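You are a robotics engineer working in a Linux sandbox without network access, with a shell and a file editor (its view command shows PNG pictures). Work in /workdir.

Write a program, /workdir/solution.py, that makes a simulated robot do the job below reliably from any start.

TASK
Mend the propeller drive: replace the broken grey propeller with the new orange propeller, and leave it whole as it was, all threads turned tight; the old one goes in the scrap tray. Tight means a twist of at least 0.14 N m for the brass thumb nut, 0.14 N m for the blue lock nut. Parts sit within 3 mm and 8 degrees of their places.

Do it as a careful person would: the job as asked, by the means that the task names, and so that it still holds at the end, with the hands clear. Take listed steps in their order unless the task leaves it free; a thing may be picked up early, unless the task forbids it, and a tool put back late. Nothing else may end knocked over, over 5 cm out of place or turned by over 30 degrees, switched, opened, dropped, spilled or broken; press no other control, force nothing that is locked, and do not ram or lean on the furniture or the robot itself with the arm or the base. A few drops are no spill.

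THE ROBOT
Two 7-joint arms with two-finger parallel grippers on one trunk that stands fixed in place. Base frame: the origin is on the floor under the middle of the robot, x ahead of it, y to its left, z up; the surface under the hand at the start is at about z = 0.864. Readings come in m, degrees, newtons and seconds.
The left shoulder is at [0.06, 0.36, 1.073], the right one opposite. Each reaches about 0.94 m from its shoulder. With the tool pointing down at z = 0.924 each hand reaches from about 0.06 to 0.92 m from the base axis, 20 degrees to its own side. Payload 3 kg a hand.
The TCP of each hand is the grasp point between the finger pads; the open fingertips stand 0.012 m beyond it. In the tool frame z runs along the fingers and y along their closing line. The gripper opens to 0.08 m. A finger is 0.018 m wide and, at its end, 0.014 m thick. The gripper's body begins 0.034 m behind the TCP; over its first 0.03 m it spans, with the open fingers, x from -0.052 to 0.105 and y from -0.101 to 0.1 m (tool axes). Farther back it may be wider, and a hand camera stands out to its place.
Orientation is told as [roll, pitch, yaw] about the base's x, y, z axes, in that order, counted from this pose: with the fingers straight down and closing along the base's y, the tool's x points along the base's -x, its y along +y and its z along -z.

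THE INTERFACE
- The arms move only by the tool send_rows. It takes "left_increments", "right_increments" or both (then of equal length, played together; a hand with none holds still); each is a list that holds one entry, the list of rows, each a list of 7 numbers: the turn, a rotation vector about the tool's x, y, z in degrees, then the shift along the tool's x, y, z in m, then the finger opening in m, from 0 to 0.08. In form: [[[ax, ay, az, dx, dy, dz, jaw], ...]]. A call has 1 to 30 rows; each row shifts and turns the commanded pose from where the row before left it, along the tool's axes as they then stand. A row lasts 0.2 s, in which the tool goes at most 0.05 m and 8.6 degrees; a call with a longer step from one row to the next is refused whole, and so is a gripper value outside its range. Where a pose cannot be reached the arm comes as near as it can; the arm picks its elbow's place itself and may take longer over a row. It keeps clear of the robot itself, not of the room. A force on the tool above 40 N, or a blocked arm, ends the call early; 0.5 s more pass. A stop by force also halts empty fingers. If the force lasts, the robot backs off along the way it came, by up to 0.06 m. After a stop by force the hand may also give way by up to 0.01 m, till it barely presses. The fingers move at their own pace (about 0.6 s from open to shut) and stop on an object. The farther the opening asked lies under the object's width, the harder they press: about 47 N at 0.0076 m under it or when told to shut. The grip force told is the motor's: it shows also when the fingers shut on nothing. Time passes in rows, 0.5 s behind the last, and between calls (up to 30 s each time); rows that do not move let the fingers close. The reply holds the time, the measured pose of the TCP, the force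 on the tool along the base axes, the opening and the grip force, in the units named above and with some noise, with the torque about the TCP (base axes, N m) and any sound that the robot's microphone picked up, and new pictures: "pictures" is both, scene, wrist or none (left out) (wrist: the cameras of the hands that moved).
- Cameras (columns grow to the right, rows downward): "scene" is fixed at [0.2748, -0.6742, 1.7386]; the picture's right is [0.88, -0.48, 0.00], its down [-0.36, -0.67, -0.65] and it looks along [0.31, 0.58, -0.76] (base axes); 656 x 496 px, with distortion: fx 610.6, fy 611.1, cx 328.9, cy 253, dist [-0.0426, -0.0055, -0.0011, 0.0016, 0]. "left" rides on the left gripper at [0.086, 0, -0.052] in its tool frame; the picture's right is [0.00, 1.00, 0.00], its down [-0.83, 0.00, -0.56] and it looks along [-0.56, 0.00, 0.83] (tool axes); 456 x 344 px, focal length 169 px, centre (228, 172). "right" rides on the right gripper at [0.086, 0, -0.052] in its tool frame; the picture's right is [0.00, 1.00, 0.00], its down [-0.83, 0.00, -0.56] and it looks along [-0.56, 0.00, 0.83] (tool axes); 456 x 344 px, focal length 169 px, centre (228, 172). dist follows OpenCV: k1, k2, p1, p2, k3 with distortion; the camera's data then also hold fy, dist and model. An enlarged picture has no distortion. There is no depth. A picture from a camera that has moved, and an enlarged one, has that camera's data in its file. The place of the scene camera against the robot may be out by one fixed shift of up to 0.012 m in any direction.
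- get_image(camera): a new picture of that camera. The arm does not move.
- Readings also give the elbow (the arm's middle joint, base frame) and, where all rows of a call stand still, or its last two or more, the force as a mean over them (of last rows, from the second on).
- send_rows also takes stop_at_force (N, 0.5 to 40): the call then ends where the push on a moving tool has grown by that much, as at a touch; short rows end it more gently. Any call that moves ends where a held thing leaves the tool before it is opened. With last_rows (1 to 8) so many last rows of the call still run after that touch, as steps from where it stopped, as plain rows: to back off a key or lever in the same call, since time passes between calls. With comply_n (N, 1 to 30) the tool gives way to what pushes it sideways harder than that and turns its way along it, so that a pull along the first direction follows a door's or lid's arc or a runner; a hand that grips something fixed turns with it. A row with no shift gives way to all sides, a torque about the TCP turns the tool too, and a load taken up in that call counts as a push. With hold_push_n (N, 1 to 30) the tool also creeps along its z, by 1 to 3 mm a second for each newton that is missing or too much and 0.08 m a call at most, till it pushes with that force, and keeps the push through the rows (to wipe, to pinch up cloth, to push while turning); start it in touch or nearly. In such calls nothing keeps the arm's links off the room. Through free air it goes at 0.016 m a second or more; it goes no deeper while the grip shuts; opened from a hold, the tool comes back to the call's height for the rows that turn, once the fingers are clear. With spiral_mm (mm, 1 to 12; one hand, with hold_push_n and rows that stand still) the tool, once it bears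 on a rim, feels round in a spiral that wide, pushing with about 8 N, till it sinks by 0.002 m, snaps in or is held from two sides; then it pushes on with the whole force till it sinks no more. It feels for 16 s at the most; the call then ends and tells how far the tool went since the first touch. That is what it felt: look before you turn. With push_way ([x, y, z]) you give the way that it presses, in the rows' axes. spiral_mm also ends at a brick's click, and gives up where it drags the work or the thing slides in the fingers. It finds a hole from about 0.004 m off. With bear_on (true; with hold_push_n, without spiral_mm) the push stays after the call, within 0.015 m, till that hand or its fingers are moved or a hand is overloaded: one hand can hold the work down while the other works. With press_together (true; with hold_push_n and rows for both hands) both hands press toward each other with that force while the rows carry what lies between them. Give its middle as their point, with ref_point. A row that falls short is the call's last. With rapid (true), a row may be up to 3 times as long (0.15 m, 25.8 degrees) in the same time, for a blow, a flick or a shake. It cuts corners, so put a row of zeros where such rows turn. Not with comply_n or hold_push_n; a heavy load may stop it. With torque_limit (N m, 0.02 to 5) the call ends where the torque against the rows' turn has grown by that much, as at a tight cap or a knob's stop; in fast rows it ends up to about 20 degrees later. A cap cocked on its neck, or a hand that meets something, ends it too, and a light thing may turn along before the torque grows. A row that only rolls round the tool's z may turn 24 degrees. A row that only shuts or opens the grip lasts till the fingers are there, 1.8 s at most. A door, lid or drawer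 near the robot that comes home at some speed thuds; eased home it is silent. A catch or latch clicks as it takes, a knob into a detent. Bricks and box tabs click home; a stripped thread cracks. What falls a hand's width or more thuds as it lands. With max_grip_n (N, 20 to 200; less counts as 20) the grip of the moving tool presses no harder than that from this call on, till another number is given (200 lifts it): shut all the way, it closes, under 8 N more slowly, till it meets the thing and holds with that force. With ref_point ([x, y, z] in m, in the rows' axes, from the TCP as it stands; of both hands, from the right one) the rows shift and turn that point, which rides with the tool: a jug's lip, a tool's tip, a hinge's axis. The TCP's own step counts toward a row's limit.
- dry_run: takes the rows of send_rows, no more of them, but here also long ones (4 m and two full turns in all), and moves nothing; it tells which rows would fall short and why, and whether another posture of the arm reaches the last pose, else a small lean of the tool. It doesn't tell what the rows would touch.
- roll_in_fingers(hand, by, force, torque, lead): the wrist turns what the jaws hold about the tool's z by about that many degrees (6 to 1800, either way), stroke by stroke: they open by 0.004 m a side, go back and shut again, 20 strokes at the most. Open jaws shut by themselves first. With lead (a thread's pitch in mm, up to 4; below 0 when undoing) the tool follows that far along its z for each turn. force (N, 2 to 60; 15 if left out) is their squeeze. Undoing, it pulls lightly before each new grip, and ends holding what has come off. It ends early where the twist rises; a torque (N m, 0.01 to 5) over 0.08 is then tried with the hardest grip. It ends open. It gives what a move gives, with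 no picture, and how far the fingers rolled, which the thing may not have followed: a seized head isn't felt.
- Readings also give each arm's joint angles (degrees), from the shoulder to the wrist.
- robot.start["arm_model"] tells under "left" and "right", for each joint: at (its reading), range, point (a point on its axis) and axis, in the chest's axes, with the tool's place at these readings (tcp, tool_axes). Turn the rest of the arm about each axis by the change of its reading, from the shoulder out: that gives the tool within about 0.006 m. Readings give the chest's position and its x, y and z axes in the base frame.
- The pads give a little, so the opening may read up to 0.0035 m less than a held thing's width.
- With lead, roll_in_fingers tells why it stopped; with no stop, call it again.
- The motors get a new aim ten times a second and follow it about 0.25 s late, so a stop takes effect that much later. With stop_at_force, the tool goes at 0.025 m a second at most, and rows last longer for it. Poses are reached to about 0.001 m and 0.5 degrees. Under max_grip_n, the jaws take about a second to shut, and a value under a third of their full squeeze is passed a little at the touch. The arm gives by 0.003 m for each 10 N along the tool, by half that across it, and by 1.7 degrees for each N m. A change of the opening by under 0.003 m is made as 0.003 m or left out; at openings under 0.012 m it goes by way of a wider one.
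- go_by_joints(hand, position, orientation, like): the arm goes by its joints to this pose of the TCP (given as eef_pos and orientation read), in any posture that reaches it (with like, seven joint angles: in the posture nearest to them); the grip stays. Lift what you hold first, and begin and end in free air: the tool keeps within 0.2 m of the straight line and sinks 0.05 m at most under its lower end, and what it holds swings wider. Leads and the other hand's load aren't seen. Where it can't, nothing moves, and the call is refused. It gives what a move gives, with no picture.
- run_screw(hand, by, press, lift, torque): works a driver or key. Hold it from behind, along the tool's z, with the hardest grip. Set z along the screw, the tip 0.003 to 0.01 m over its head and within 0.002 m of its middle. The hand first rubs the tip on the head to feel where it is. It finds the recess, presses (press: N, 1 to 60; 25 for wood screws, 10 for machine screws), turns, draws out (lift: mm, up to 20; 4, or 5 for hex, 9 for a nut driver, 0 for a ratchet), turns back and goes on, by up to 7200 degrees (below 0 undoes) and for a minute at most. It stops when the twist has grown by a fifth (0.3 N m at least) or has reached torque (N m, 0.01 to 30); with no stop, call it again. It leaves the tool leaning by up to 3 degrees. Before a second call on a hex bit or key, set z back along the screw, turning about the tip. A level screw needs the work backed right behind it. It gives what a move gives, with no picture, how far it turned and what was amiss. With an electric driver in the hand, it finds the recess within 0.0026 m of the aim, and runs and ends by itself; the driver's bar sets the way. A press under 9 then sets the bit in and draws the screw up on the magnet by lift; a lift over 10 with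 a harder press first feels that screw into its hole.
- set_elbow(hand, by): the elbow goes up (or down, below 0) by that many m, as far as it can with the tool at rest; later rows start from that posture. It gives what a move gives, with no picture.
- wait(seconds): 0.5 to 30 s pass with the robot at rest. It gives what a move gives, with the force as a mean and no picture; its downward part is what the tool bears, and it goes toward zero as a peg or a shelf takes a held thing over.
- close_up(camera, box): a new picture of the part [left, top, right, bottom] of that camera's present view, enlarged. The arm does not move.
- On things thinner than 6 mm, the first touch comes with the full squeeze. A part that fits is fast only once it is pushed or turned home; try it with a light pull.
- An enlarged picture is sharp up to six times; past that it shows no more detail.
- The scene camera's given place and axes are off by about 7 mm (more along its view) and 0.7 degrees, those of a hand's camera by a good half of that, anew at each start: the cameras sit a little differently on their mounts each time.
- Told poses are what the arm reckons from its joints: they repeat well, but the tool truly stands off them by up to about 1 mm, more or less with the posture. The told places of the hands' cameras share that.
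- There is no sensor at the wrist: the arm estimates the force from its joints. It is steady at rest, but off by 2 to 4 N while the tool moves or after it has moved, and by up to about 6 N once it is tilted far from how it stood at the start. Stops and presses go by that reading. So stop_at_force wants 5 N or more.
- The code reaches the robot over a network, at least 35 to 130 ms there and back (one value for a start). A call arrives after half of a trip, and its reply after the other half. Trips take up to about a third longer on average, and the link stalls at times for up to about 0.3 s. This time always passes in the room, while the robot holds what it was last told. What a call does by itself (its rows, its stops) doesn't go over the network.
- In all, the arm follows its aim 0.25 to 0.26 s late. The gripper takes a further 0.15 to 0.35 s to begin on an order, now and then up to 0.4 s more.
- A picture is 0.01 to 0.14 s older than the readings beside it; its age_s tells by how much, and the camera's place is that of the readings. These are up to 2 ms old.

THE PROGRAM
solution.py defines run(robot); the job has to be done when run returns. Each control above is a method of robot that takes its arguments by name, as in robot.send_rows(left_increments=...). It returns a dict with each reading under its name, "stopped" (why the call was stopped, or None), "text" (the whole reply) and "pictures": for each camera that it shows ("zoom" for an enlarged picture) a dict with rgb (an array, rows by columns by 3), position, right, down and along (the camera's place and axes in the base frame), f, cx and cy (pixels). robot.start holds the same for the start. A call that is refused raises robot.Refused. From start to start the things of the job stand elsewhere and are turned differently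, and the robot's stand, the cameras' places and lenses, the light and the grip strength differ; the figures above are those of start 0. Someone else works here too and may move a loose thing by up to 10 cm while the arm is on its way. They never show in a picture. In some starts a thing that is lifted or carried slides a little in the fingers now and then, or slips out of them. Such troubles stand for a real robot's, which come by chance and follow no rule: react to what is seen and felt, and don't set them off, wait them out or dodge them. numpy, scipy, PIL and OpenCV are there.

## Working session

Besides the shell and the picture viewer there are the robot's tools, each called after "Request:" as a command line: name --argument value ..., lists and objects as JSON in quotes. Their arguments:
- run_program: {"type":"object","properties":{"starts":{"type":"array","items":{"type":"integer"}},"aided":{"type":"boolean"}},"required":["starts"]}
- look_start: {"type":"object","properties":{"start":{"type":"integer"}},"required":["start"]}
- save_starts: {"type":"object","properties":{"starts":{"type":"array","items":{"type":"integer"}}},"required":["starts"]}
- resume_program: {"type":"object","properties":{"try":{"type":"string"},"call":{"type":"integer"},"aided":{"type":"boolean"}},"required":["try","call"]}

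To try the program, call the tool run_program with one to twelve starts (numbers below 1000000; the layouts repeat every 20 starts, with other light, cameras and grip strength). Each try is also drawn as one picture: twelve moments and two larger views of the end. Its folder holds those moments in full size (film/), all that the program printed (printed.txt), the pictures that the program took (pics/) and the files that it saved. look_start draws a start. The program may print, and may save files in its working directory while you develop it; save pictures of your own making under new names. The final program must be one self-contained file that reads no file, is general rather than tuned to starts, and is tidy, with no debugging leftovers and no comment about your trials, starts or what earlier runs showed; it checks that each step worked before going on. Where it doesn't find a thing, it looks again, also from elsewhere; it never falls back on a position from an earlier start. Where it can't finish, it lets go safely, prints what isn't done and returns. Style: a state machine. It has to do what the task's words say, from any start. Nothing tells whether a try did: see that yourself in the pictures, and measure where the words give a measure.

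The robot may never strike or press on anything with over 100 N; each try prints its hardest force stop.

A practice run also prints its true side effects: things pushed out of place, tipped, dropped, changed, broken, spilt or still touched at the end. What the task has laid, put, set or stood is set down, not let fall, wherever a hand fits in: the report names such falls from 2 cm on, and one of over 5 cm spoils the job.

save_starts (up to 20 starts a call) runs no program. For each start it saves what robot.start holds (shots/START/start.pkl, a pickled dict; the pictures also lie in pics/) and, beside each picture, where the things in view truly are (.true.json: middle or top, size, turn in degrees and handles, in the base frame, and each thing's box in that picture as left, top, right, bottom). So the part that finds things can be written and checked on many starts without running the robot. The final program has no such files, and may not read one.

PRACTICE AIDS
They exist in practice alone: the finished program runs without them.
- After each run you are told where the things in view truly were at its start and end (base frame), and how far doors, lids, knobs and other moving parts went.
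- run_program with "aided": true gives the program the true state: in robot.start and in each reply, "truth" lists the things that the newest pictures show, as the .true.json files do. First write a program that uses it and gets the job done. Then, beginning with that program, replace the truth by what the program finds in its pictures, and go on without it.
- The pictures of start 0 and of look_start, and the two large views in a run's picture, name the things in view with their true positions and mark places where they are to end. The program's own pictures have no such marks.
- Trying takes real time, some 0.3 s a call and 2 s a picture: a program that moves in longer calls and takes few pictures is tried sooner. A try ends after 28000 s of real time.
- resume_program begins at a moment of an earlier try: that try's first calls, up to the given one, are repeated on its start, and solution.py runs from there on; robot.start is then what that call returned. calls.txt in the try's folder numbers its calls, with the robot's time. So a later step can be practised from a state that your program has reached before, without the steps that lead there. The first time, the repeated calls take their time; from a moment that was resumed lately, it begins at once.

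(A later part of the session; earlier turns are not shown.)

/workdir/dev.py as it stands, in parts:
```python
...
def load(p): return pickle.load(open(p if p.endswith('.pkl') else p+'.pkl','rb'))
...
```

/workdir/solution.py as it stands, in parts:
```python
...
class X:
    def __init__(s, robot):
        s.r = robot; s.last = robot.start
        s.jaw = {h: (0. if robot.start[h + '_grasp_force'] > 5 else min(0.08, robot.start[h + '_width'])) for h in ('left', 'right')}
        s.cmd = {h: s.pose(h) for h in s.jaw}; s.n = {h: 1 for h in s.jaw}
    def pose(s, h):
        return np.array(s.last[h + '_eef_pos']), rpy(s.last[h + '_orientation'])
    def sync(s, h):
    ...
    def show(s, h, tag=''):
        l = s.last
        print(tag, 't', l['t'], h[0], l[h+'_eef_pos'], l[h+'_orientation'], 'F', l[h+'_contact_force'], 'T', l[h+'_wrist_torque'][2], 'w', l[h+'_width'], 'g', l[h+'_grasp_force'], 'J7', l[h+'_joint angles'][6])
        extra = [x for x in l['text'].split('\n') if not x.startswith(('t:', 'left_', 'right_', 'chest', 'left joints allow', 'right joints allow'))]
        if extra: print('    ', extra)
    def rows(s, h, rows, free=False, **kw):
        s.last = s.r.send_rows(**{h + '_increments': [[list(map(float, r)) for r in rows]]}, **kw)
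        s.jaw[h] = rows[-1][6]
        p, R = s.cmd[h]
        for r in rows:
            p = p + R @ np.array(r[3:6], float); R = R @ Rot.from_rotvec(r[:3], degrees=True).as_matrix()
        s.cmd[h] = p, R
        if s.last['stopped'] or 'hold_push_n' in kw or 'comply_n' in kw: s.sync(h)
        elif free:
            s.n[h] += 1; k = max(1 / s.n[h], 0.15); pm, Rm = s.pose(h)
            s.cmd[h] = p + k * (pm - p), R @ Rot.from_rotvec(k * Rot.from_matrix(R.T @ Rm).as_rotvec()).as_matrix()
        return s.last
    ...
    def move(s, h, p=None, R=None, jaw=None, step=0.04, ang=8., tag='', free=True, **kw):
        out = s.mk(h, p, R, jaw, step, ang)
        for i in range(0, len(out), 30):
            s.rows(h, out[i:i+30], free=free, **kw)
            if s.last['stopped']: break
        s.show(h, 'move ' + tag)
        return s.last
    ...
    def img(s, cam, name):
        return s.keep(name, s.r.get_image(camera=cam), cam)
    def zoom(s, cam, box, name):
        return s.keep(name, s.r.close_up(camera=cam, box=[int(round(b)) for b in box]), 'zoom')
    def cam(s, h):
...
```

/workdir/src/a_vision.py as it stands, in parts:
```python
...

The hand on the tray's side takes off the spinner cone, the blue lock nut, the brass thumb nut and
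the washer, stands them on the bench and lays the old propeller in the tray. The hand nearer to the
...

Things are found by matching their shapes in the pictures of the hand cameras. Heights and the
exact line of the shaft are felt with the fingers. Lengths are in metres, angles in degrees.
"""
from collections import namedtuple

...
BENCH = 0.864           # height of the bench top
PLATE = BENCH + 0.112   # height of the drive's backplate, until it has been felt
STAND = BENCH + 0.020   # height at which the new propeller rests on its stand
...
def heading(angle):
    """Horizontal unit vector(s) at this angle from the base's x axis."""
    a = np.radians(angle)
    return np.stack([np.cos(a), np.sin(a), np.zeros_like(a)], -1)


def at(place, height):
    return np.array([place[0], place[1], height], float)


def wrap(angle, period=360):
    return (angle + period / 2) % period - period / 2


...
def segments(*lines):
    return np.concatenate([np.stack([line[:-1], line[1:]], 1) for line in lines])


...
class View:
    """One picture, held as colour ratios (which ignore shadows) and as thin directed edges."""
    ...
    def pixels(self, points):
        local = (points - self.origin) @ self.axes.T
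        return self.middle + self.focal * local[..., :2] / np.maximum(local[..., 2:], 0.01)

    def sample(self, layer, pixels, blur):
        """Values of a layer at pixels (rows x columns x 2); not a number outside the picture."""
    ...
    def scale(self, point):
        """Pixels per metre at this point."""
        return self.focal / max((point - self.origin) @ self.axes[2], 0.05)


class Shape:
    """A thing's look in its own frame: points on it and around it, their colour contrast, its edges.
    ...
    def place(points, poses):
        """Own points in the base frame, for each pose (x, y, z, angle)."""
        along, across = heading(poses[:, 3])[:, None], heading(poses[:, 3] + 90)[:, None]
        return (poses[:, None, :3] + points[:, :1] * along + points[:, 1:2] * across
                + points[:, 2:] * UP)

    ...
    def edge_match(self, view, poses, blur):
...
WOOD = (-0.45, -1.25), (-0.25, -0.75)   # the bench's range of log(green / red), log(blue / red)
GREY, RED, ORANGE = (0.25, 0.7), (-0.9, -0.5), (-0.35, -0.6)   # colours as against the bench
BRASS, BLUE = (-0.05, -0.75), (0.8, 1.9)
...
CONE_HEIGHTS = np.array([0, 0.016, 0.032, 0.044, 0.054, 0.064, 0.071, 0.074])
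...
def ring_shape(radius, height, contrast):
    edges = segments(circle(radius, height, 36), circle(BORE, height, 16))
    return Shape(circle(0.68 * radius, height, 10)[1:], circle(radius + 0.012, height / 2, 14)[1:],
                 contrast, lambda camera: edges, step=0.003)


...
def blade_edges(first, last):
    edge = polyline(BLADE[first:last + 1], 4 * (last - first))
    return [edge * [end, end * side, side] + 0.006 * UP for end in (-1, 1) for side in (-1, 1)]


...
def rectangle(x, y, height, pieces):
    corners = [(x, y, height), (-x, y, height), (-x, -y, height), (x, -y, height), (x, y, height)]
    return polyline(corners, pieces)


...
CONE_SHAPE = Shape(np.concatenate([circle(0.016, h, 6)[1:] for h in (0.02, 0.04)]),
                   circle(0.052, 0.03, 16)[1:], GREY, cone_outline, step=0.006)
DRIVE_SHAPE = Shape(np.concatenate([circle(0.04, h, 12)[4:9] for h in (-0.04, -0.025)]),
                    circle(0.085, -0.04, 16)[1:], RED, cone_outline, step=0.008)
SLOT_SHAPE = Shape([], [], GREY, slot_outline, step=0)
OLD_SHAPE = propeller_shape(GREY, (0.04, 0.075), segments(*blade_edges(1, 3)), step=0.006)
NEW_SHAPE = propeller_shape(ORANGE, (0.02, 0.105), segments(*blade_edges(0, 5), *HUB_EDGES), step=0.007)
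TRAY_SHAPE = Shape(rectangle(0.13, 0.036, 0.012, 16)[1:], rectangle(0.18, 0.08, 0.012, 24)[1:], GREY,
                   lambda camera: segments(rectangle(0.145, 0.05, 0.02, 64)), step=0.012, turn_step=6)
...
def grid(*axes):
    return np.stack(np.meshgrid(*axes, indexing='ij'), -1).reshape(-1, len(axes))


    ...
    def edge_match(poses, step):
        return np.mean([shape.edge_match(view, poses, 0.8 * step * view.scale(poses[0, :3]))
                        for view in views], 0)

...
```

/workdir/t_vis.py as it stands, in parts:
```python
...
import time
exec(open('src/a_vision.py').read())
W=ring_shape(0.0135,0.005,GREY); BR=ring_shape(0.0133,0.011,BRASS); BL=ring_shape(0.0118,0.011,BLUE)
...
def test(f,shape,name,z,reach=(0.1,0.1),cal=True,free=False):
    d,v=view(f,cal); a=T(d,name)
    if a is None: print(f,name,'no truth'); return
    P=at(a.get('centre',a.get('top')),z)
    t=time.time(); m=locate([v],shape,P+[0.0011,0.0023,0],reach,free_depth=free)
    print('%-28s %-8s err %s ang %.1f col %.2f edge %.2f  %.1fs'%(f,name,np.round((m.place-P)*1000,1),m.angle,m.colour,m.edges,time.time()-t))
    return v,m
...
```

```bash
cd /workdir && python3 - <<'E'
s=open('src/a_vision.py').read()
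s=s.replace("OLD_SHAPE =","TIP_SHAPE = Shape([], [], GREY, lambda camera: segments(*blade_edges(4, 5)[2:]), step=0)\nOLD_SHAPE =")
s+='''

def whole_blade(views, found):
    """Direction of the old propeller's unbroken blade."""
    poses = grid(*found.place[:, None], [found.angle, found.angle + 180])
    scores = sum(TIP_SHAPE.edge_match(view, poses, 0.0015 * view.scale(found.place)) for view in views)
    return poses[np.argmax(scores), 3]


def bare_bench(view):
    """Places on the bench, and how far each is from anything that is not bare wood."""
    cell = 0.004
    xs, ys = np.arange(0.4, 1.0, cell), np.arange(-0.9, 0.9, cell)
    places = grid(xs, ys, [BENCH])
    tints = view.sample('tint', view.pixels(places.reshape(len(xs), len(ys), 3)), 1.5)
    wood = np.all(np.abs(tints - np.clip(tints, *WOOD)) < (0.14, 0.22), axis=2)
    wood = cv2.medianBlur(wood.astype(np.uint8), 3)
    return places, cell * cv2.distanceTransform(wood, cv2.DIST_L2, 5).ravel()
'''
open('src/a_vision.py','w').write(s)
E
cat > src/b_arm.py <<'E'


# ---------------------------------------------------------------------------------------- moving

FINGERS_DOWN = np.diag([-1.0, 1.0, -1.0])
FINGERTIPS = 0.012   # how far they stand beyond the TCP
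PALM = 0.034         # how far it lies behind the TCP
WIDE_OPEN = 0.08
STROKE = 288         # the turn that the wrist gives a nut in one grip


class Setback(Exception):
    """A step did not work out."""


class Slipped(Setback):
    """The held part has left the fingers."""


def tool_axes(yaw, lean=0.0):
    """Fingers down and turned by yaw; with lean the hand tips toward the robot about its x axis."""
    tip = -lean * np.sin(np.radians(yaw))
    return Rotation.from_euler('ZX', [yaw, tip], degrees=True).as_matrix() @ FINGERS_DOWN


def shift_row(jaw, advance=0.0):
    return [[0, 0, 0, 0, 0, advance, jaw]]


def roll_rows(jaw, turn, advance=0.0, step=24):
    """Rows that roll the tool clockwise, as seen from above, while it goes down by advance."""
    count = max(1, int(np.ceil(abs(turn) / step - 1e-9)))
    return [[0, 0, turn / count, 0, 0, advance / count, jaw]] * count


class Arm:
    """One arm with its hand and camera. Rows build on the commanded pose, which is kept as the aim."""

    def __init__(self, robot, side):
        self.robot, self.side, self.reply = robot, side, robot.start
        self.sign = 1 if side == 'left' else -1
        self.shoulder = np.add(robot.start['chest position'], robot.start['arm_model'][side]['point'][0])
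        self.load = None    # the part in the fingers
        self.shaft = None   # where this arm reckons the drive's shaft to stand
        self.lean = 0.0
        self.aim_as_measured()
        lens = robot.start['pictures'][side]
        self.lens_place = self.axes.T @ (lens['position'] - self.position)
        self.lens_axes = np.array([lens['right'], lens['down'], lens['along']]) @ self.axes
        self.lens_size, self.focal = np.array(lens['rgb'].shape[1::-1]), lens['f']
        self.lens_shift = np.zeros(3)   # how far the camera truly is from its told place, in tool axes

    def read(self, name):
        return self.reply[f'{self.side}_{name}']

    @property
    def position(self):
        return np.array(self.read('eef_pos'))

    @property
    def axes(self):
        return Rotation.from_euler('xyz', self.read('orientation'), degrees=True).as_matrix() @ FINGERS_DOWN

    def bearing(self, place):
        return np.degrees(np.arctan2(*(place - self.shoulder)[1::-1]))

    def middle_yaw(self, place):
        """The yaw at which the wrist is in the middle of its range when the hand is at this place."""
        return self.bearing(place) - 45 * self.sign

    def yaw_along(self, angle, place):
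        """The yaw along a line at this angle that suits the wrist best."""
        best = self.middle_yaw(place) - 20 * self.sign
        return best + wrap(angle - best, 180)

    def aim_as_measured(self):
        self.aim, self.aim_axes, self.arrivals = self.position, self.axes, 1
        wrist = self.bearing(self.aim) + self.sign * self.read('joint angles')[6]
        self.yaw = wrist + wrap(self.read('orientation')[2] - wrist)
        self.jaw = 0.0 if self.read('grasp_force') > 5 else min(self.read('width'), WIDE_OPEN)

    def send(self, rows, **options):
        """Play rows; tells whether a touch that was asked for ended them."""
        rows = np.array(rows, float)
        self.reply = self.robot.send_rows(**{self.side + '_increments': [rows.tolist()]}, **options)
        for row in rows:
            self.aim = self.aim + self.aim_axes @ row[3:6]
            self.aim_axes = self.aim_axes @ Rotation.from_rotvec(row[:3], degrees=True).as_matrix()
        self.yaw, self.jaw = self.yaw - rows[:, 2].sum(), rows[-1, 6]
        stopped = self.reply['stopped'] or ''
        touched = 'as much as was asked' in stopped
        if touched:
            self.aim[2] = self.position[2]
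        elif stopped or 'hold_push_n' in options:
            self.aim_as_measured()
        if self.load and ('left the tool' in stopped or self.read('width') < self.load.widths[0]):
            raise Slipped(f'the {self.load.name} slipped out of the fingers')
        if stopped and not touched and 'spiral_mm' not in options:
            raise Setback(f'the {self.side} arm was stopped: {stopped}')
        return touched

    def go(self, position, yaw=None, jaw=None, step=0.04, **options):
        """Move in a straight line; tells whether a touch that was asked for ended the move."""
        jaw = self.jaw if jaw is None else jaw
        if yaw is not None and abs(yaw - self.yaw) > 20:
            self.turn_to(yaw, jaw)
        yaw = self.yaw if yaw is None else yaw
        while True:
            way = position - self.aim
            turn = Rotation.from_matrix(self.aim_axes.T @ tool_axes(yaw, self.lean)).as_rotvec(degrees=True)
            count = int(max(1, np.ceil(np.linalg.norm(way) / step), np.ceil(np.linalg.norm(turn) / 8)))
            rows = [[*turn / count, *Rotation.from_rotvec(-i * turn / count, degrees=True).apply(
                self.aim_axes.T @ way / count), jaw] for i in range(min(count, 30))]
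            touched = self.send(rows, **options)
            if touched or count <= 30:
                self.yaw = yaw
                return touched

    def turn_to(self, yaw, jaw=None):
        self.send(roll_rows(self.jaw if jaw is None else jaw, self.yaw - yaw))

    def arrive(self, position, yaw=None, jaw=None, step=0.04):
        """Move through free air; the pose that is reached refines the reckoning of the aim."""
        self.go(position, yaw, jaw, step)
        miss = self.position - self.aim
        if np.linalg.norm(miss) > 0.006:
            self.aim_as_measured()
            raise Setback(f'the {self.side} arm does not reach {np.round(position, 3)}')
        self.arrivals += 1
        share = max(1 / self.arrivals, 0.15)
        self.aim = self.aim + share * miss
        twist = Rotation.from_matrix(self.aim_axes.T @ self.axes).as_rotvec()
        self.aim_axes = self.aim_axes @ Rotation.from_rotvec(share * twist).as_matrix()

    def travel(self, place, height, yaw=None, jaw=None):
        """Go up to this height if need be, then over to the place."""
        if self.aim[2] < height - 0.005:
            self.go(at(self.aim, height), step=0.025)
        self.arrive(at(place, height), yaw, jaw)

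    def feel_down(self, lowest, step=0.002, force=5):
        """Lower the hand gently; tells whether it touched something on the way."""
        return self.go(at(self.aim, lowest), step=step, stop_at_force=force)

    def squeeze(self, force=200):
        self.send(shift_row(0), max_grip_n=force)
        return self.read('width')

    def grip(self, part):
        width = self.squeeze()
        if not part.widths[0] < width < part.widths[1]:
            self.release(part.opening)
            raise Setback(f'the fingers missed the {part.name}')
        self.load = part

    def release(self, opening):
        self.load = None
        self.send(shift_row(opening))

    def look(self, point=None, radius=None):
        """A view from the hand's camera, enlarged to this radius about a point if that is given."""
        if point is None:
            picture = self.robot.get_image(camera=self.side)['pictures'][self.side]
        else:
            local = self.lens_axes @ (self.axes.T @ (point - self.position) - self.lens_place)
            half = self.lens_size * np.clip(radius * self.focal / local[2] / self.lens_size[1], 1 / 12, 1 / 2)
            middle = np.clip(self.lens_size / 2 + self.focal * local[:2] / local[2], half, self.lens_size - half)
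            box = [int(round(edge)) for edge in (*(middle - half), *(middle + half))]
            picture = self.robot.close_up(camera=self.side, box=box)['pictures']['zoom']
        return View(picture, self.axes @ self.lens_shift)
E
cat > src/c_job.py <<'E'


# --------------------------------------------------------------------------------------- the job

SHAFT_TIP = 0.043        # heights over the backplate
TRAVEL = 0.105
CONE_GRIP = CONE_HEIGHTS[-1] - PALM
PITCH = 0.00125
THREAD = 6 * PITCH       # how far a nut is screwed on
TIGHT = 0.17             # N m, with a margin over what is asked
TRAY_FLOOR = BENCH + 0.004
MAX_SETBACKS = 6         # in one step


class Part:
    """A part of the drive: its build, how it is gripped, and what is known of its whereabouts."""

    def __init__(self, name, shape, foot, thickness, hang, widths, opening):
        self.name, self.shape = name, shape
        self.foot, self.thickness = foot, thickness   # of its seat, over the backplate
        self.hang = hang                              # from the TCP down to its foot, when held
        self.widths, self.opening = widths, opening   # of the fingers: on it, and clear of it
        self.seated_top = None                        # as felt before it was taken off
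        self.place, self.angle = None, 0.0            # off the drive


class State(Enum):
    SURVEY = auto()
    MEASURE = auto()
    NEXT_STEP = auto()
    TAKE_OFF = auto()
    PICK_UP = auto()
    PARK = auto()
    SCRAP = auto()
    MOUNT = auto()
    SEAT = auto()
    RECOVER = auto()
    GIVE_UP = auto()
    CLEAR = auto()
    DONE = auto()


class Job:
    """The state machine. Each state is the method of its name, which returns the next state."""

    def __init__(self, robot):
        self.robot = robot
        self.arms = [Arm(robot, 'left'), Arm(robot, 'right')]
        self.cone = Part('spinner cone', CONE_SHAPE, 0, 0.074, CONE_GRIP, (0.036, 0.061), WIDE_OPEN)
        self.blue = Part('blue lock nut', ring_shape(0.0118, 0.011, BLUE), 0.028, 0.011, 0.0135,
                         (0.019, 0.0247), 0.040)
        self.brass = Part('brass thumb nut', ring_shape(0.0133, 0.011, BRASS), 0.017, 0.011, 0.0135,
                          (0.022, 0.0277), 0.042)
        self.washer = Part('washer', ring_shape(0.0135, 0.005, GREY), 0.012, 0.005, 0.0132,
                           (0.022, 0.0274), 0.042)
        self.old = Part('old propeller', OLD_SHAPE, 0, 0.012, 0.0138, (0.024, 0.031), 0.042)
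        self.new = Part('new propeller', NEW_SHAPE, 0, 0.012, 0.0155, (0.024, 0.031), 0.044)
        self.nuts, self.propellers = (self.blue, self.brass), (self.old, self.new)
        kept = [self.cone, self.blue, self.brass, self.washer]
        self.steps = ([(part, State.PARK) for part in kept]
                      + [(self.old, State.SCRAP), (self.new, State.MOUNT)]
                      + [(part, State.MOUNT) for part in reversed(kept)])
        self.part = self.goal = self.arm = None   # of the step at hand
        self.worker = self.fetcher = None         # the arms by the tray and by the new propeller
        self.tray = self.bench = self.blades = None
        self.plate = PLATE
        self.setbacks = 0

    def run(self):
        state = State.SURVEY
        while state is not State.DONE:
            try:
                state = getattr(self, state.name.lower())()
            except (Setback, self.robot.Refused) as setback:
                print(f'{state.name}: {setback}')
                state = self.after_setback(state, setback)

    def after_setback(self, state, setback):
        self.setbacks += 1
        if isinstance(setback, Slipped):
            self.arm.load = None
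        if state in (State.GIVE_UP, State.CLEAR):
            return State.CLEAR if state is State.GIVE_UP else State.DONE
        if self.setbacks > MAX_SETBACKS:
            return State.GIVE_UP
        return State.RECOVER if self.part else State.SURVEY

    # States

    def survey(self):
        """Find the drive, the tray and the new propeller; each new attempt looks from elsewhere."""
        x, y, height = [(0.52, 0.26, 0.36), (0.58, 0.32, 0.32), (0.46, 0.2, 0.42)][self.setbacks % 3]
        for arm in self.arms:
            arm.travel((x, y * arm.sign), BENCH + height, 0, WIDE_OPEN)
        views = {arm: arm.look() for arm in self.arms}
        drive = locate(list(views.values()), DRIVE_SHAPE, at((0.7, 0), PLATE), (0.22, 0.4))
        if drive.colour < 0.3:
            raise Setback('the drive is not in sight')
        for arm in self.arms:
            arm.shaft = drive.place

        def sight(shape, height, name):
            found = {arm: locate([view], shape, at((0.7, 0.33 * arm.sign), height), (0.2, 0.33))
                     for arm, view in views.items()}
            best = max(found.values(), key=lambda match: match.colour + 2 * match.edges)
            if best.colour < 0.4 or best.edges < 0.28:
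                raise Setback(f'the {name} is not in sight')
            return best, self.arms[0] if best.place[1] > drive.place[1] else self.arms[1]

        self.tray, self.worker = sight(TRAY_SHAPE, BENCH, 'scrap tray')
        found, self.fetcher = sight(NEW_SHAPE, STAND, self.new.name)
        self.new.place, self.new.angle = found.place, found.angle
        self.bench = bare_bench(views[self.worker])
        return State.MEASURE

    def measure(self):
        """Each hand looks at the cone from two sides, which gives the shaft and its camera's error."""
        for arm in dict.fromkeys([self.fetcher, self.worker]):
            self.use(arm)
            sights = self.look_from_both_sides(CONE_SHAPE, arm.shaft, 'cone')
            arm.shaft = at(np.mean([found.place for found, _, _ in sights], 0), PLATE)
            error = np.mean([axes.T @ (found.place - arm.shaft) for found, _, axes in sights], 0)
            arm.lens_shift = arm.lens_shift - error
        arm.turn_to(0)
        view = arm.look(arm.shaft, 0.11)
        found = locate([view], OLD_SHAPE, arm.shaft, (0, 0))
        if found.colour < 0.4 or found.edges < 0.35:
            raise Setback('the old propeller is not in sight')
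        self.blades = self.old.angle = whole_blade([view], found)
        return State.NEXT_STEP

    def next_step(self):
        if self.part:
            self.steps.pop(0)
        if not self.steps:
            self.part = None
            print('The propeller is replaced.')
            return State.CLEAR
        self.part, self.goal = self.steps[0]
        self.setbacks = 0
        self.use(self.fetcher if self.part is self.new else self.worker)
        if self.part is self.new and self.fetcher is not self.worker:
            self.centre_on_shaft(self.plate + SHAFT_TIP - 0.004, 0.022)
        return State.PICK_UP if self.goal is State.MOUNT else State.TAKE_OFF

    def take_off(self):
        arm, part = self.arm, self.part
        top = self.feel_top()
        if part.seated_top is None:
            if abs(top - self.plate - part.foot - part.thickness) > (0.008 if part is self.cone else 0.003):
                raise Setback(f'the {part.name} is not felt in its seat')
            part.seated_top = top
            if part in (self.cone, self.blue):
                self.plate = top - part.foot - part.thickness
        height = top - part.thickness + part.hang
        if part is self.blue:
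            self.centre_on_shaft(height, part.opening)
        if part is not self.cone:
            arm.go(at(arm.shaft, top + FINGERTIPS + 0.003), jaw=part.opening)
            arm.send(shift_row(part.opening))
            arm.go(at(arm.shaft, height), step=0.008)
        if part in self.nuts:
            self.unscrew()
        else:
            arm.grip(part)
        arm.go(at(arm.shaft, arm.aim[2] + 0.014), step=0.002 if part is self.cone else 0.005)
        arm.go(at(arm.shaft, self.plate + SHAFT_TIP + part.hang + 0.018), step=0.01)
        return self.goal

    def pick_up(self):
        arm, part = self.arm, self.part
        self.hover_over_part()
        yaw = arm.yaw_along(part.angle, part.place)
        first_yaw, cramped = yaw, False
        if part not in self.propellers:
            first_yaw = yaw + 90 * arm.sign
            cramped = min(self.room(y) for y in np.linspace(first_yaw, yaw, 7)) < 0.004
            if cramped:
                first_yaw = yaw = max(arm.middle_yaw(part.place) + np.arange(-130, 131, 10), key=self.room)
        arm.lean = 5.0 if part is self.new else 0.0
        height = part.place[2] + part.hang + (0.004 if part is self.cone else 0)
        target = at(part.place - (part.hang - part.thickness / 2) * tool_axes(yaw, arm.lean)[:, 2], height)
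        arm.arrive(at(target, arm.aim[2]), first_yaw, part.opening + (0 if part is self.cone else 0.004))
        if arm.feel_down(height, step=0.005) and arm.position[2] > height + 0.006:
            raise Setback(f'the hand met something on its way to the {part.name}')
        if first_yaw != yaw:
            arm.squeeze(20)
            arm.release(part.opening)
            arm.turn_to(yaw)
        if part is self.cone:
            arm.feel_down(height - 0.010)
        arm.grip(part)
        arm.go(at(arm.aim, arm.aim[2] + 0.025), step=0.007)
        arm.lean *= 0.7
        return State.PARK if cramped else self.goal

    def park(self):
        """Stand the held part on a bare place of the bench."""
        arm, part = self.arm, self.part
        grip_yaw = arm.yaw
        yaw = arm.yaw_along(90, arm.aim) if part in (self.cone, *self.propellers) else 0
        for _ in range(3):
            spot = self.choose_spot()
            arm.travel(spot, self.plate + TRAVEL, yaw)
            places, bare = bare_bench(arm.look())
            if bare[np.argmin(np.linalg.norm(places - spot, axis=1))] > 0.03:
                break
            self.bench[1][np.linalg.norm(places - spot, axis=1) < 0.05] = 0
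        else:
            raise Setback('no bare place is found on the bench')
        arm.arrive(at(spot, BENCH + part.hang + 0.022))
        if not arm.feel_down(BENCH + part.hang - 0.008):
            raise Setback('the bench is not felt')
        arm.release(part.opening)
        part.place, part.angle = spot, yaw
        self.hover_over_part()
        return State.NEXT_STEP if self.goal is State.PARK else State.PICK_UP

    def scrap(self):
        """Lay the old propeller in the tray."""
        arm, part = self.arm, self.part
        whole_side = np.sign(np.cos(np.radians(part.angle - arm.yaw)))
        for _ in range(4):
            across = arm.yaw_along(self.tray.angle, self.tray.place) + 90 * arm.sign
            arm.travel(self.tray.place, self.plate + TRAVEL, across)
            found = locate([arm.look()], TRAY_SHAPE, self.tray.place, (0.15, 0.15))
            if found.colour < 0.4 or found.edges < 0.25:
                self.tray = self.tray._replace(place=self.tray.place + (0.03, 0.04 * arm.sign, 0))
                continue
            self.tray = found
            yaw = arm.yaw_along(found.angle, found.place)
            hub = found.place - 0.018 * whole_side * heading(yaw)
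            arm.arrive(at(hub, self.plate + TRAVEL), yaw)
            arm.arrive(at(hub, BENCH + 0.09))
            again = locate([arm.look()], TRAY_SHAPE, found.place, (0.06, 0.06), found.angle)
            moved = again.place - found.place
            if abs(moved @ heading(yaw)) > 0.03 or abs(moved @ heading(yaw + 90)) > 0.01:
                continue
            arm.arrive(at(hub, TRAY_FLOOR + part.hang + 0.03), step=0.02)
            if arm.feel_down(TRAY_FLOOR + part.hang - 0.008) and arm.position[2] < TRAY_FLOOR + part.hang + 0.012:
                arm.release(part.opening)
                arm.go(at(hub, BENCH + 0.09), step=0.02)
                part.place = at(hub, TRAY_FLOOR)
                return State.NEXT_STEP
        part.angle = arm.yaw + 90 * (1 - whole_side)
        raise Setback('the floor of the tray is not found')

    def mount(self):
        """Lower the held part over the shaft and let go once it cannot fall off."""
        arm, part = self.arm, self.part
        yaw = arm.yaw_along(self.blades, arm.shaft)
        arm.travel(arm.shaft, self.plate + TRAVEL, yaw)
        if part in self.nuts:
            yaw = arm.middle_yaw(arm.shaft) + STROKE / 2
        target = arm.shaft - (part.hang - part.thickness / 2) * tool_axes(yaw, arm.lean)[:, 2]
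        seated = self.plate + part.foot + part.hang
        on_tip = self.plate + SHAFT_TIP + part.hang
        arm.arrive(at(target, min(on_tip + 0.014, arm.aim[2])), yaw, step=0.02)
        if part is self.cone:
            arm.arrive(at(target, seated + 0.028), step=0.008)
        arm.feel_down(seated - 0.005, step=0.003, force=6)
        if part is not self.cone and arm.position[2] > on_tip - 0.003:
            arm.send(shift_row(0) * 5, hold_push_n=10, spiral_mm=4)
            if 'sank' not in arm.reply['text'] and arm.position[2] > on_tip - 0.003:
                raise Setback(f'the {part.name} does not go onto the shaft')
        if part in self.nuts:
            arm.send(shift_row(0, 0.002) + roll_rows(0, STROKE))
        if part is self.cone:
            self.snap_cone()
        arm.release(part.opening)
        part.place = None
        arm.go(at(arm.aim, arm.aim[2] + 0.02), step=0.01)
        arm.lean = 0.0
        return State.SEAT

    def seat(self):
        """Feel whether the part on the shaft is home, and bring it there if it is not."""
        arm, part = self.arm, self.part
        home = self.old.seated_top if part is self.new else part.seated_top
        tight = part not in self.nuts
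        for _ in range(4):
            top = self.feel_top()
            if top < home - 0.003:
                raise Setback(f'the {part.name} is not on the shaft')
            if top < home + (0.0025 if part is self.new else 0.0012) and tight:
                return State.NEXT_STEP
            if part is self.cone:
                arm.grip(part)
                self.snap_cone()
            else:
                arm.go(at(arm.shaft, top + FINGERTIPS + 0.003), jaw=part.opening)
                arm.send(shift_row(part.opening))
                arm.go(at(arm.shaft, top - part.thickness + part.hang), step=0.008)
                if part in self.nuts:
                    tight = self.screw_down(top - home)
                else:
                    arm.grip(part)
                    self.twist_down()
            arm.release(part.opening)
            arm.go(at(arm.shaft, arm.aim[2] + 0.02), step=0.01)
        raise Setback(f'the {part.name} does not go home')

    def recover(self):
        """Find out where the part is now, and take the step up from there."""
        arm, part = self.arm, self.part
        if arm.load:
            arm.go(at(arm.aim, max(arm.aim[2], self.plate + TRAVEL)), step=0.008)
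            return State.PARK
        arm.lean = 0.0
        arm.release(part.opening)
        arm.go(at(arm.aim, max(arm.aim[2], self.plate + TRAVEL)), step=0.02)
        if np.linalg.norm((arm.aim - arm.shaft)[:2]) < 0.03:
            if self.feel_top() > self.plate + part.foot + part.thickness - 0.003:
                return State.SEAT if self.goal is State.MOUNT else State.TAKE_OFF
        part.place = at(arm.aim, BENCH)
        self.search()
        return State.PICK_UP

    def give_up(self):
        """Set down what is held, and tell what is left to do."""
        verbs = {State.PARK: 'take off', State.SCRAP: 'scrap', State.MOUNT: 'fit'}
        print('Not done: ' + '; '.join(f'{verbs[goal]} the {part.name}' for part, goal in self.steps))
        arm = self.arm
        if arm and arm.load:
            arm.travel(self.choose_spot(), self.plate + TRAVEL)
            arm.feel_down(BENCH + FINGERTIPS, step=0.005)
            arm.release(arm.load.opening)
        return State.CLEAR

    def clear(self):
        for arm in self.arms:
            self.rest(arm)
        return State.DONE

    # Arms

    def rest(self, arm):
        arm.lean = 0.0
        arm.go(at(arm.aim, max(arm.aim[2], self.plate + TRAVEL + 0.02)), step=0.025)
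        arm.go(at((0.5, 0.34 * arm.sign), BENCH + 0.36), 0)

    def use(self, arm):
        if self.arm and self.arm is not arm:
            self.rest(self.arm)
        self.arm = arm

    # Finding things

    def look_from_both_sides(self, shape, place, name):
        """Two opposite close views of a thing; the camera's errors cancel in their mean."""
        arm, sights = self.arm, []
        arm.travel(place, place[2] + 0.13, 0)
        for yaw in (0, -180 * arm.sign):
            if yaw:
                arm.arrive(at(place, arm.aim[2]), yaw)
            view = arm.look(place + shape.face.mean(0), 0.062)
            found = locate([view], shape, place, (0.024, 0.024), free_depth=True)
            if found.colour < 0.2 or found.edges < 0.35:
                raise Setback(f'the {name} is not seen from close by')
            sights.append((found, view, arm.axes))
        return sights

    def hover_over_part(self):
        """Bring the hand right over the loose part and see exactly where that lies now."""
        arm, part = self.arm, self.part
        for _ in range(4):
            if np.linalg.norm((arm.aim - part.place)[:2]) > 0.05:
                arm.travel(part.place, self.plate + TRAVEL, arm.yaw_along(part.angle, part.place), part.opening)
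            if part is self.new:
                sights = [found for found, _, _ in self.look_from_both_sides(part.shape, part.place, part.name)]
                part.place = (sights[0].place + sights[1].place) / 2
                part.angle = sights[0].angle + wrap(sights[1].angle - sights[0].angle, 180) / 2
            arm.arrive(at(part.place, part.place[2] + 0.105), arm.yaw_along(part.angle, part.place), step=0.025)
            view = arm.look(part.place + part.shape.face.mean(0), 0.05 if part.thickness < 0.012 else 0.07)
            found = locate([view], part.shape, part.place, (0.03, 0.03), free_depth=part is self.cone)
            if found.colour < 0.4 or found.edges < 0.33:
                self.search()
            elif np.linalg.norm((found.place - part.place)[:2]) > (0.003 if part is self.new else 0.012):
                part.place = at(found.place, part.place[2])
            else:
                if part is not self.new:
                    part.place = at(found.place, part.place[2])
                if part is self.old:
                    part.angle = whole_blade([arm.look()], found)
                if part is self.cone:
                    angle, clearness = slot_angle(view, found.place)
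                    if clearness < 0.4:
                        part.angle += 60
                        continue
                    part.angle = angle
                return
        raise Setback(f'the {part.name} is not found from close by')

    def search(self):
        """Look over the bench for the part, from above its last place and from around that."""
        arm, part = self.arm, self.part
        for dx, dy in [(0, 0), (-0.05, 0.16), (-0.05, -0.16), (0.04, 0.32), (0.04, -0.32)]:
            x = np.clip(part.place[0] + dx - 0.04, 0.52, 0.7)
            y = arm.sign * np.clip(arm.sign * part.place[1] + dy, -0.04, 0.7)
            arm.travel((x, y), BENCH + 0.27, 0, WIDE_OPEN)
            found = locate([arm.look()], part.shape, at((0.73, y), BENCH), (0.2, 0.22))
            if found.colour > 0.4 and found.edges > 0.4:
                part.place = found.place
                if part in self.propellers:
                    part.angle = found.angle
                return
        raise Setback(f'the {part.name} is nowhere in sight')

    def choose_spot(self):
        """A bare place in easy reach that leaves the hand room by the drive and the other parts."""
        places, bare = self.bench

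        def distance(place):
            return np.linalg.norm((places - place)[:, :2], axis=1)

        from_drive = distance(self.arm.shaft)
        lack = (np.maximum((0.6 if self.part is self.cone else 0.28) - from_drive, 0)
                + 4 * np.maximum(distance(self.arm.shoulder) - 0.72, 0)
                + 4 * np.maximum(0.6 - places[:, 0], 0)
                + 8 * np.maximum((0.08 if self.part is self.cone else 0.06) - bare, 0))
        for other in (self.cone, self.blue, self.brass, self.washer):
            if other is not self.part and other.place is not None:
                gap = 0.22 if self.cone in (other, self.part) else 0.075
                lack += 2 * np.maximum(gap - distance(other.place), 0)
        return places[np.argmin(from_drive + 5 * lack)]

    def room(self, yaw):
        """The least gap between the hand, down at the loose part with this yaw, and other things."""
        arm, part = self.arm, self.part
        things = [(*arm.shaft[:2], 0.06, self.plate)]
        things += [(*(arm.shaft + r * heading(self.blades))[:2], 0.015, self.plate)
                   for r in np.arange(-0.12, 0.121, 0.03)]
        rim = Shape.place(rectangle(0.145, 0.05, 0, 80), np.array([[*self.tray.place, self.tray.angle]]))[0]
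        things += [(x, y, 0.004, BENCH + 0.022) for x, y, _ in rim]
        things += [(*other.place[:2], other.widths[1] / 2, other.place[2] + other.thickness)
                   for other in (self.cone, self.blue, self.brass, self.washer)
                   if other is not part and other.place is not None]
        finger = part.opening / 2 + 0.008
        hand = [(0, y, 0.011, -FINGERTIPS) for y in (-finger, finger)]
        hand += [(0, y, 0.04, PALM) for y in (-0.065, -0.03, 0.03, 0.065)] + [(-0.07, 0, 0.04, PALM)]
        things, hand = np.array(things), np.array(hand)
        discs = Shape.place(hand[:, :3] * (1, 1, 0), np.array([[*part.place, yaw]]))[0]
        gaps = np.linalg.norm(discs[:, None, :2] - things[:, :2], axis=2) - hand[:, 2:3] - things[:, 2]
        return gaps[things[:, 3] > part.place[2] + part.hang + hand[:, 3:] - 0.005].min()

    # Work at the shaft

    def over_shaft(self, yaw, jaw):
        arm = self.arm
        if np.linalg.norm((arm.aim - arm.shaft)[:2]) > 0.004:
            arm.travel(arm.shaft, self.plate + TRAVEL, yaw, jaw)
        else:
            arm.go(at(arm.shaft, arm.aim[2]), yaw, jaw)

    def feel_top(self):
        """Height of the top of what sits on the shaft: felt with the palm or the fingertips."""
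        arm, part = self.arm, self.part
        reach = -PALM if part is self.cone else FINGERTIPS
        seated = self.plate + part.foot + part.thickness + reach
        yaw = arm.yaw_along(self.blades, arm.shaft)
        self.over_shaft(yaw, WIDE_OPEN if part is self.cone else 0.016)
        arm.send(shift_row(arm.jaw))
        start = seated + (0.008 if part.seated_top is None and part is not self.new else 0.016)
        if arm.aim[2] > start and self.setbacks == 0:
            arm.arrive(at(arm.shaft, start), step=0.02)
        arm.feel_down(seated - 0.008)
        return arm.position[2] - reach

    def centre_on_shaft(self, height, opening):
        """Close the fingers on the shaft in two directions: they draw the hand onto its line."""
        arm = self.arm
        yaw = arm.yaw_along(self.blades, arm.shaft)
        self.over_shaft(yaw, arm.jaw)
        arm.go(at(arm.shaft, height + 0.013), jaw=opening, step=0.02)
        arm.send(shift_row(opening))
        for yaw in (yaw, yaw + 90 * arm.sign):
            arm.arrive(at(arm.shaft, height), yaw, step=0.008)
            if arm.squeeze(30) < 0.004:
                raise Setback('the shaft is not felt')
            closing = heading(yaw + 90)
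            arm.shaft = arm.shaft + closing * ((arm.position - arm.shaft) @ closing)
            arm.release(opening)

    def unscrew(self):
        """Undo the nut stroke by stroke, till a light pull lifts it."""
        arm, part = self.arm, self.part
        rise, pull = PITCH * STROKE / 360, 0.003
        arm.turn_to(arm.middle_yaw(arm.shaft) - STROKE / 2)
        for _ in range(14):
            arm.go(at(arm.shaft, arm.aim[2]))
            arm.grip(part)
            arm.send(roll_rows(0, -STROKE, -rise))
            before = arm.position[2]
            arm.send(shift_row(0, -pull) + shift_row(0))
            if arm.position[2] > before + 0.6 * pull:
                arm.turn_to(arm.yaw_along(self.blades, arm.shaft) + 90 * arm.sign)
                return
            arm.load = None
            clear = arm.read('width') + 0.008
            arm.send(shift_row(0, pull) + shift_row(clear) + roll_rows(clear, STROKE))
        raise Setback(f'the {part.name} does not come off')

    def screw_down(self, left):
        """Screw the nut down by this much and till the fingers slip; tells whether it is tight."""
        arm, part = self.arm, self.part
        advance = PITCH * STROKE / 360
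        seated = arm.aim[2] - max(left, 0)
        clear = part.widths[1] + 0.007
        for _ in range(int(np.ceil(min(max(left, 0), 2 * THREAD) / advance + 0.7))):
            arm.turn_to(arm.middle_yaw(arm.shaft) + STROKE / 2, clear)
            arm.grip(part)
            arm.send(roll_rows(0, STROKE, min(advance, arm.aim[2] - seated)))
            arm.release(clear)
        arm.go(at(arm.shaft, arm.aim[2]), arm.middle_yaw(arm.shaft) + 60)
        arm.reply = self.robot.roll_in_fingers(hand=arm.side, by=60, force=15, torque=TIGHT, lead=1000 * PITCH)
        arm.aim_as_measured()
        return 'rose to the torque' in (arm.reply['stopped'] or '')

    def twist_down(self):
        """Press the held part down lightly and turn it to and fro, so that it finds its way."""
        self.arm.send(roll_rows(0, 21, step=3) + roll_rows(0, -42, step=3) + roll_rows(0, 21, step=3),
                      hold_push_n=6)

    def snap_cone(self):
        """Push the held cone down till it snaps onto the backplate."""
        arm = self.arm
        home = self.cone.seated_top - PALM
        if arm.position[2] > home + 0.009:
            self.twist_down()
        for _ in range(14):
            arm.send(shift_row(0, 0.002))
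            if 'snap' in arm.reply['text'] or arm.read('contact_force')[2] > 28:
                break
        arm.go(at(arm.aim, arm.position[2] + 0.001), step=0.004)


def run(robot):
    Job(robot).run()
E
sed -i 's/^from collections import namedtuple/from collections import namedtuple\nfrom enum import Enum, auto/' src/a_vision.py
cat > src/z_dev.py <<'E'


# ---- development harness
import pickle, sys, traceback
DEV = dict(save=True)
_log = open('log.txt', 'w')
def log(*a):
    print(*a, file=_log); _log.flush()
def _things(r):
    t = r.get('truth')
    if isinstance(t, dict): t = t.get('things', t)
    return t or []
SHORT = {'new orange propeller': 'new', 'spinner cone': 'cone', 'broken grey propeller': 'old', 'blue lock nut': 'blue', 'brass thumb nut': 'brass', 'propeller washer': 'washer', 'scrap tray': 'tray', 'propeller leaflet': 'leaf'}
class Spy:
    def __init__(s, robot):
        s._r = robot; s.n = 0; s.known = {}; s.pics = 0; s.state = ''
    def __getattr__(s, name):
        f = getattr(s._r, name)
        if name in ('start', 'Refused'): return f
        def call(**kw):
            s.n += 1
            r = f(**kw)
            h = kw.get('hand') or kw.get('camera') or ('left' if 'left_increments' in kw else 'right')
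            if name in ('get_image', 'close_up'):
                s.pics += 1; p = list(r['pictures'].values())[0]; nm = 'p%03d_%s' % (s.pics, s.state)
                if DEV['save']: pickle.dump({'pic': p, 'truth': r.get('truth')}, open(nm + '.pkl', 'wb'))
                log('  #%d %s %s %s' % (s.n, name, h, nm))
            else:
                rows = kw.get(h + '_increments'); o = {k: v for k, v in kw.items() if 'increments' not in k}
                extra = [x for x in r['text'].split('\n') if not x.startswith(('t:', 'left_', 'right_', 'chest', 'left joints allow', 'right joints allow'))]
                extra = [x.replace('; the commanded pose now lies on the row\'s line, as far along as the tool got', '').replace('the force on the tool changed by as much as was asked', 'TOUCH') for x in extra]
                log('  #%d t%.0f %s %s n%d p%s o%s F%s w%.4f g%.0f J%.0f %s %s' % (s.n, r['t'], name[:4], h[0], len(rows[0]) if rows else 0, r[h + '_eef_pos'], r[h + '_orientation'], r[h + '_contact_force'], r[h + '_width'], r[h + '_grasp_force'], r[h + '_joint angles'][6], o or '', extra or ''))
            for a in _things(r):
                k = SHORT.get(a['name'])
                if k and 'centre' in a:
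                    v = (a['centre'], a.get('yaw'), a.get('tilt'))
                    if s.known.get(k) != v: s.known[k] = v; log('        TRUE', k, *v)
            return r
        return call
_locate, _slot = locate, slot_angle
def locate(views, shape, centre, reach, *a, **k):
    m = _locate(views, shape, centre, reach, *a, **k)
    name = [n for n, v in globals().items() if v is shape and n.endswith('SHAPE')] or ['ring%s' % (shape.contrast,)]
    log('     LOCATE', name[0], np.round(m.place, 4), 'ang %.1f col %.2f edge %.2f' % (m.angle, m.colour, m.edges))
    return m
def slot_angle(*a):
    r = _slot(*a); log('     SLOT %.1f %.2f' % r); return r
def _wrap_state(name):
    f = getattr(Job, name)
    def g(self):
        self.robot.state = name + ('_' + self.part.name.split()[0] if self.part else '')
        log('STATE', name, self.part and self.part.name, 'call', self.robot.n)
        try: return f(self)
        except Setback as e: log('SETBACK', e); raise
    setattr(Job, name, g)
for _s in State:
    if _s is not State.DONE: _wrap_state(_s.name.lower())
_feel_top = Job.feel_top
def _ft(self):
    z = _feel_top(self); log('     TOP %s %.4f seated %s shaft %s' % (self.part.name, z, self.part.seated_top, np.round(self.arm.shaft, 4))); return z
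Job.feel_top = _ft
def run(robot):
    spy = Spy(robot); job = Job(spy)
    try: job.run()
    except Exception: log(traceback.format_exc()); raise
    log('lens', [np.round(a.lens_shift * 1000, 1) for a in job.arms])
E
cat > build.sh <<'E'
#!/bin/bash
cd /workdir
cat src/a_vision.py src/b_arm.py src/c_job.py > final.py
if [ "$1" = final ]; then cp final.py solution.py; else cat final.py src/z_dev.py $2 > solution.py; fi
python3 -m py_compile solution.py && wc -l solution.py
E
chmod +x build.sh && ./build.sh && python3 -m pyflakes final.py 2>&1 | head
```

```text
1051 solution.py
python3.13: No module named pyflakes
```

Request:
run_program --starts '[2,3]' --aided true

```text
start 2: the program ran to its end; ended at 772 s after 468 calls; force stops 0; side effects: none; picture: runs/016_start2/film.png
truly, at the start (base frame, m): new orange propeller middle [0.63, -0.28, 0.89], turned -90.0 degrees; spinner cone middle [0.675, 0.02, 1.013], turned -90.0 degrees; broken grey propeller middle [0.675, 0.038, 0.982], turned -90.0 degrees; scrap tray top [0.645, 0.36, 0.868], turned -90.0 degrees
truly, at the end (base frame, m): new orange propeller middle [0.675, 0.02, 0.982], turned -91.0 degrees; spinner cone middle [0.675, 0.02, 1.013], turned -86.0 degrees; broken grey propeller middle [0.647, 0.363, 0.874], turned -91.0 degrees; scrap tray top [0.645, 0.36, 0.868], turned -90.0 degrees; scrap tray middle [0.645, 0.36, 0.875], turned -90.0 degrees; propeller leaflet middle [0.795, -0.328, 0.997], turned -90.0 degrees
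truly, parts that move: upper right workbench drawer slides from 0 (shut) to 300 (open) mm: 0 at the start, 0 to 0 on the way, 0 at the end; lower right workbench drawer slides from 0 (shut) to 300 (open) mm: 0 at the start, 0 to 0 on the way, 0 at the end; upper left workbench drawer slides from 0 (shut) to 300 (open) mm: 0 at the start, 0 to 0 on the way, 0 at the end; vice jaw slides from 0 (shut) to 80 (open) mm: 0 at the start, 0 to 0 on the way, 0 at the end; lower left workbench drawer slides from 0 (shut) to 300 (open) mm: 0 at the start, 0 to 0 on the way, 0 at the end; vice handle turns from 0 (shut) to 7200 (open) degrees: 0 at the start, 0 to 0 on the way, 0 at the end
The propeller is replaced.

start 3: the program ran to its end; ended at 622 s after 389 calls; force stops 0; side effects: none; picture: runs/016_start3/film.png
truly, at the start (base frame, m): new orange propeller middle [0.63, -0.28, 0.89], turned -90.0 degrees; spinner cone middle [0.675, 0.02, 1.013], turned -90.0 degrees; broken grey propeller middle [0.675, 0.038, 0.982], turned -90.0 degrees; scrap tray top [0.645, 0.36, 0.868], turned -90.0 degrees; propeller leaflet middle [0.799, -0.313, 0.997], turned -85.0 degrees; scrap tray middle [0.645, 0.36, 0.875], turned -90.0 degrees
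truly, at the end (base frame, m): new orange propeller middle [0.758, 0.011, 0.87], turned -97.0 degrees; propeller washer middle [0.768, 0.436, 0.866], turned 0.0 degrees; brass thumb nut middle [0.768, 0.36, 0.869], turned -17.0 degrees; blue lock nut middle [0.768, 0.284, 0.869], turned -17.0 degrees; spinner cone middle [0.612, 0.617, 0.901], turned -90.0 degrees; broken grey propeller middle [0.647, 0.363, 0.874], turned -91.0 degrees; scrap tray top [0.645, 0.36, 0.868], turned -90.0 degrees; scrap tray middle [0.645, 0.36, 0.875], turned -90.0 degrees; propeller leaflet middle [0.799, -0.313, 0.997], turned -85.0 degrees
truly, parts that move: upper right workbench drawer slides from 0 (shut) to 300 (open) mm: 0 at the start, 0 to 0 on the way, 0 at the end; lower right workbench drawer slides from 0 (shut) to 300 (open) mm: 0 at the start, 0 to 0 on the way, 0 at the end; vice jaw slides from 0 (shut) to 80 (open) mm: 0 at the start, 0 to 0 on the way, 0 at the end; upper left workbench drawer slides from 0 (shut) to 300 (open) mm: 0 at the start, 0 to 0 on the way, 0 at the end; lower left workbench drawer slides from 0 (shut) to 300 (open) mm: 0 at the start, 0 to 0 on the way, 0 at the end; vice handle turns from 0 (shut) to 7200 (open) degrees: 0 at the start, 0 to 0 on the way, 0 at the end
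PICK_UP: the hand met something on its way to the new propeller
SEAT: the fingers missed the new propeller
RECOVER: the new propeller is nowhere in sight
RECOVER: the new propeller is nowhere in sight
RECOVER: the new propeller is nowhere in sight
RECOVER: the new propeller is nowhere in sight
RECOVER: the new propeller is nowhere in sight
Not done: fit the new propeller; fit the washer; fit the brass thumb nut; fit the blue lock nut; fit the spinner cone
```

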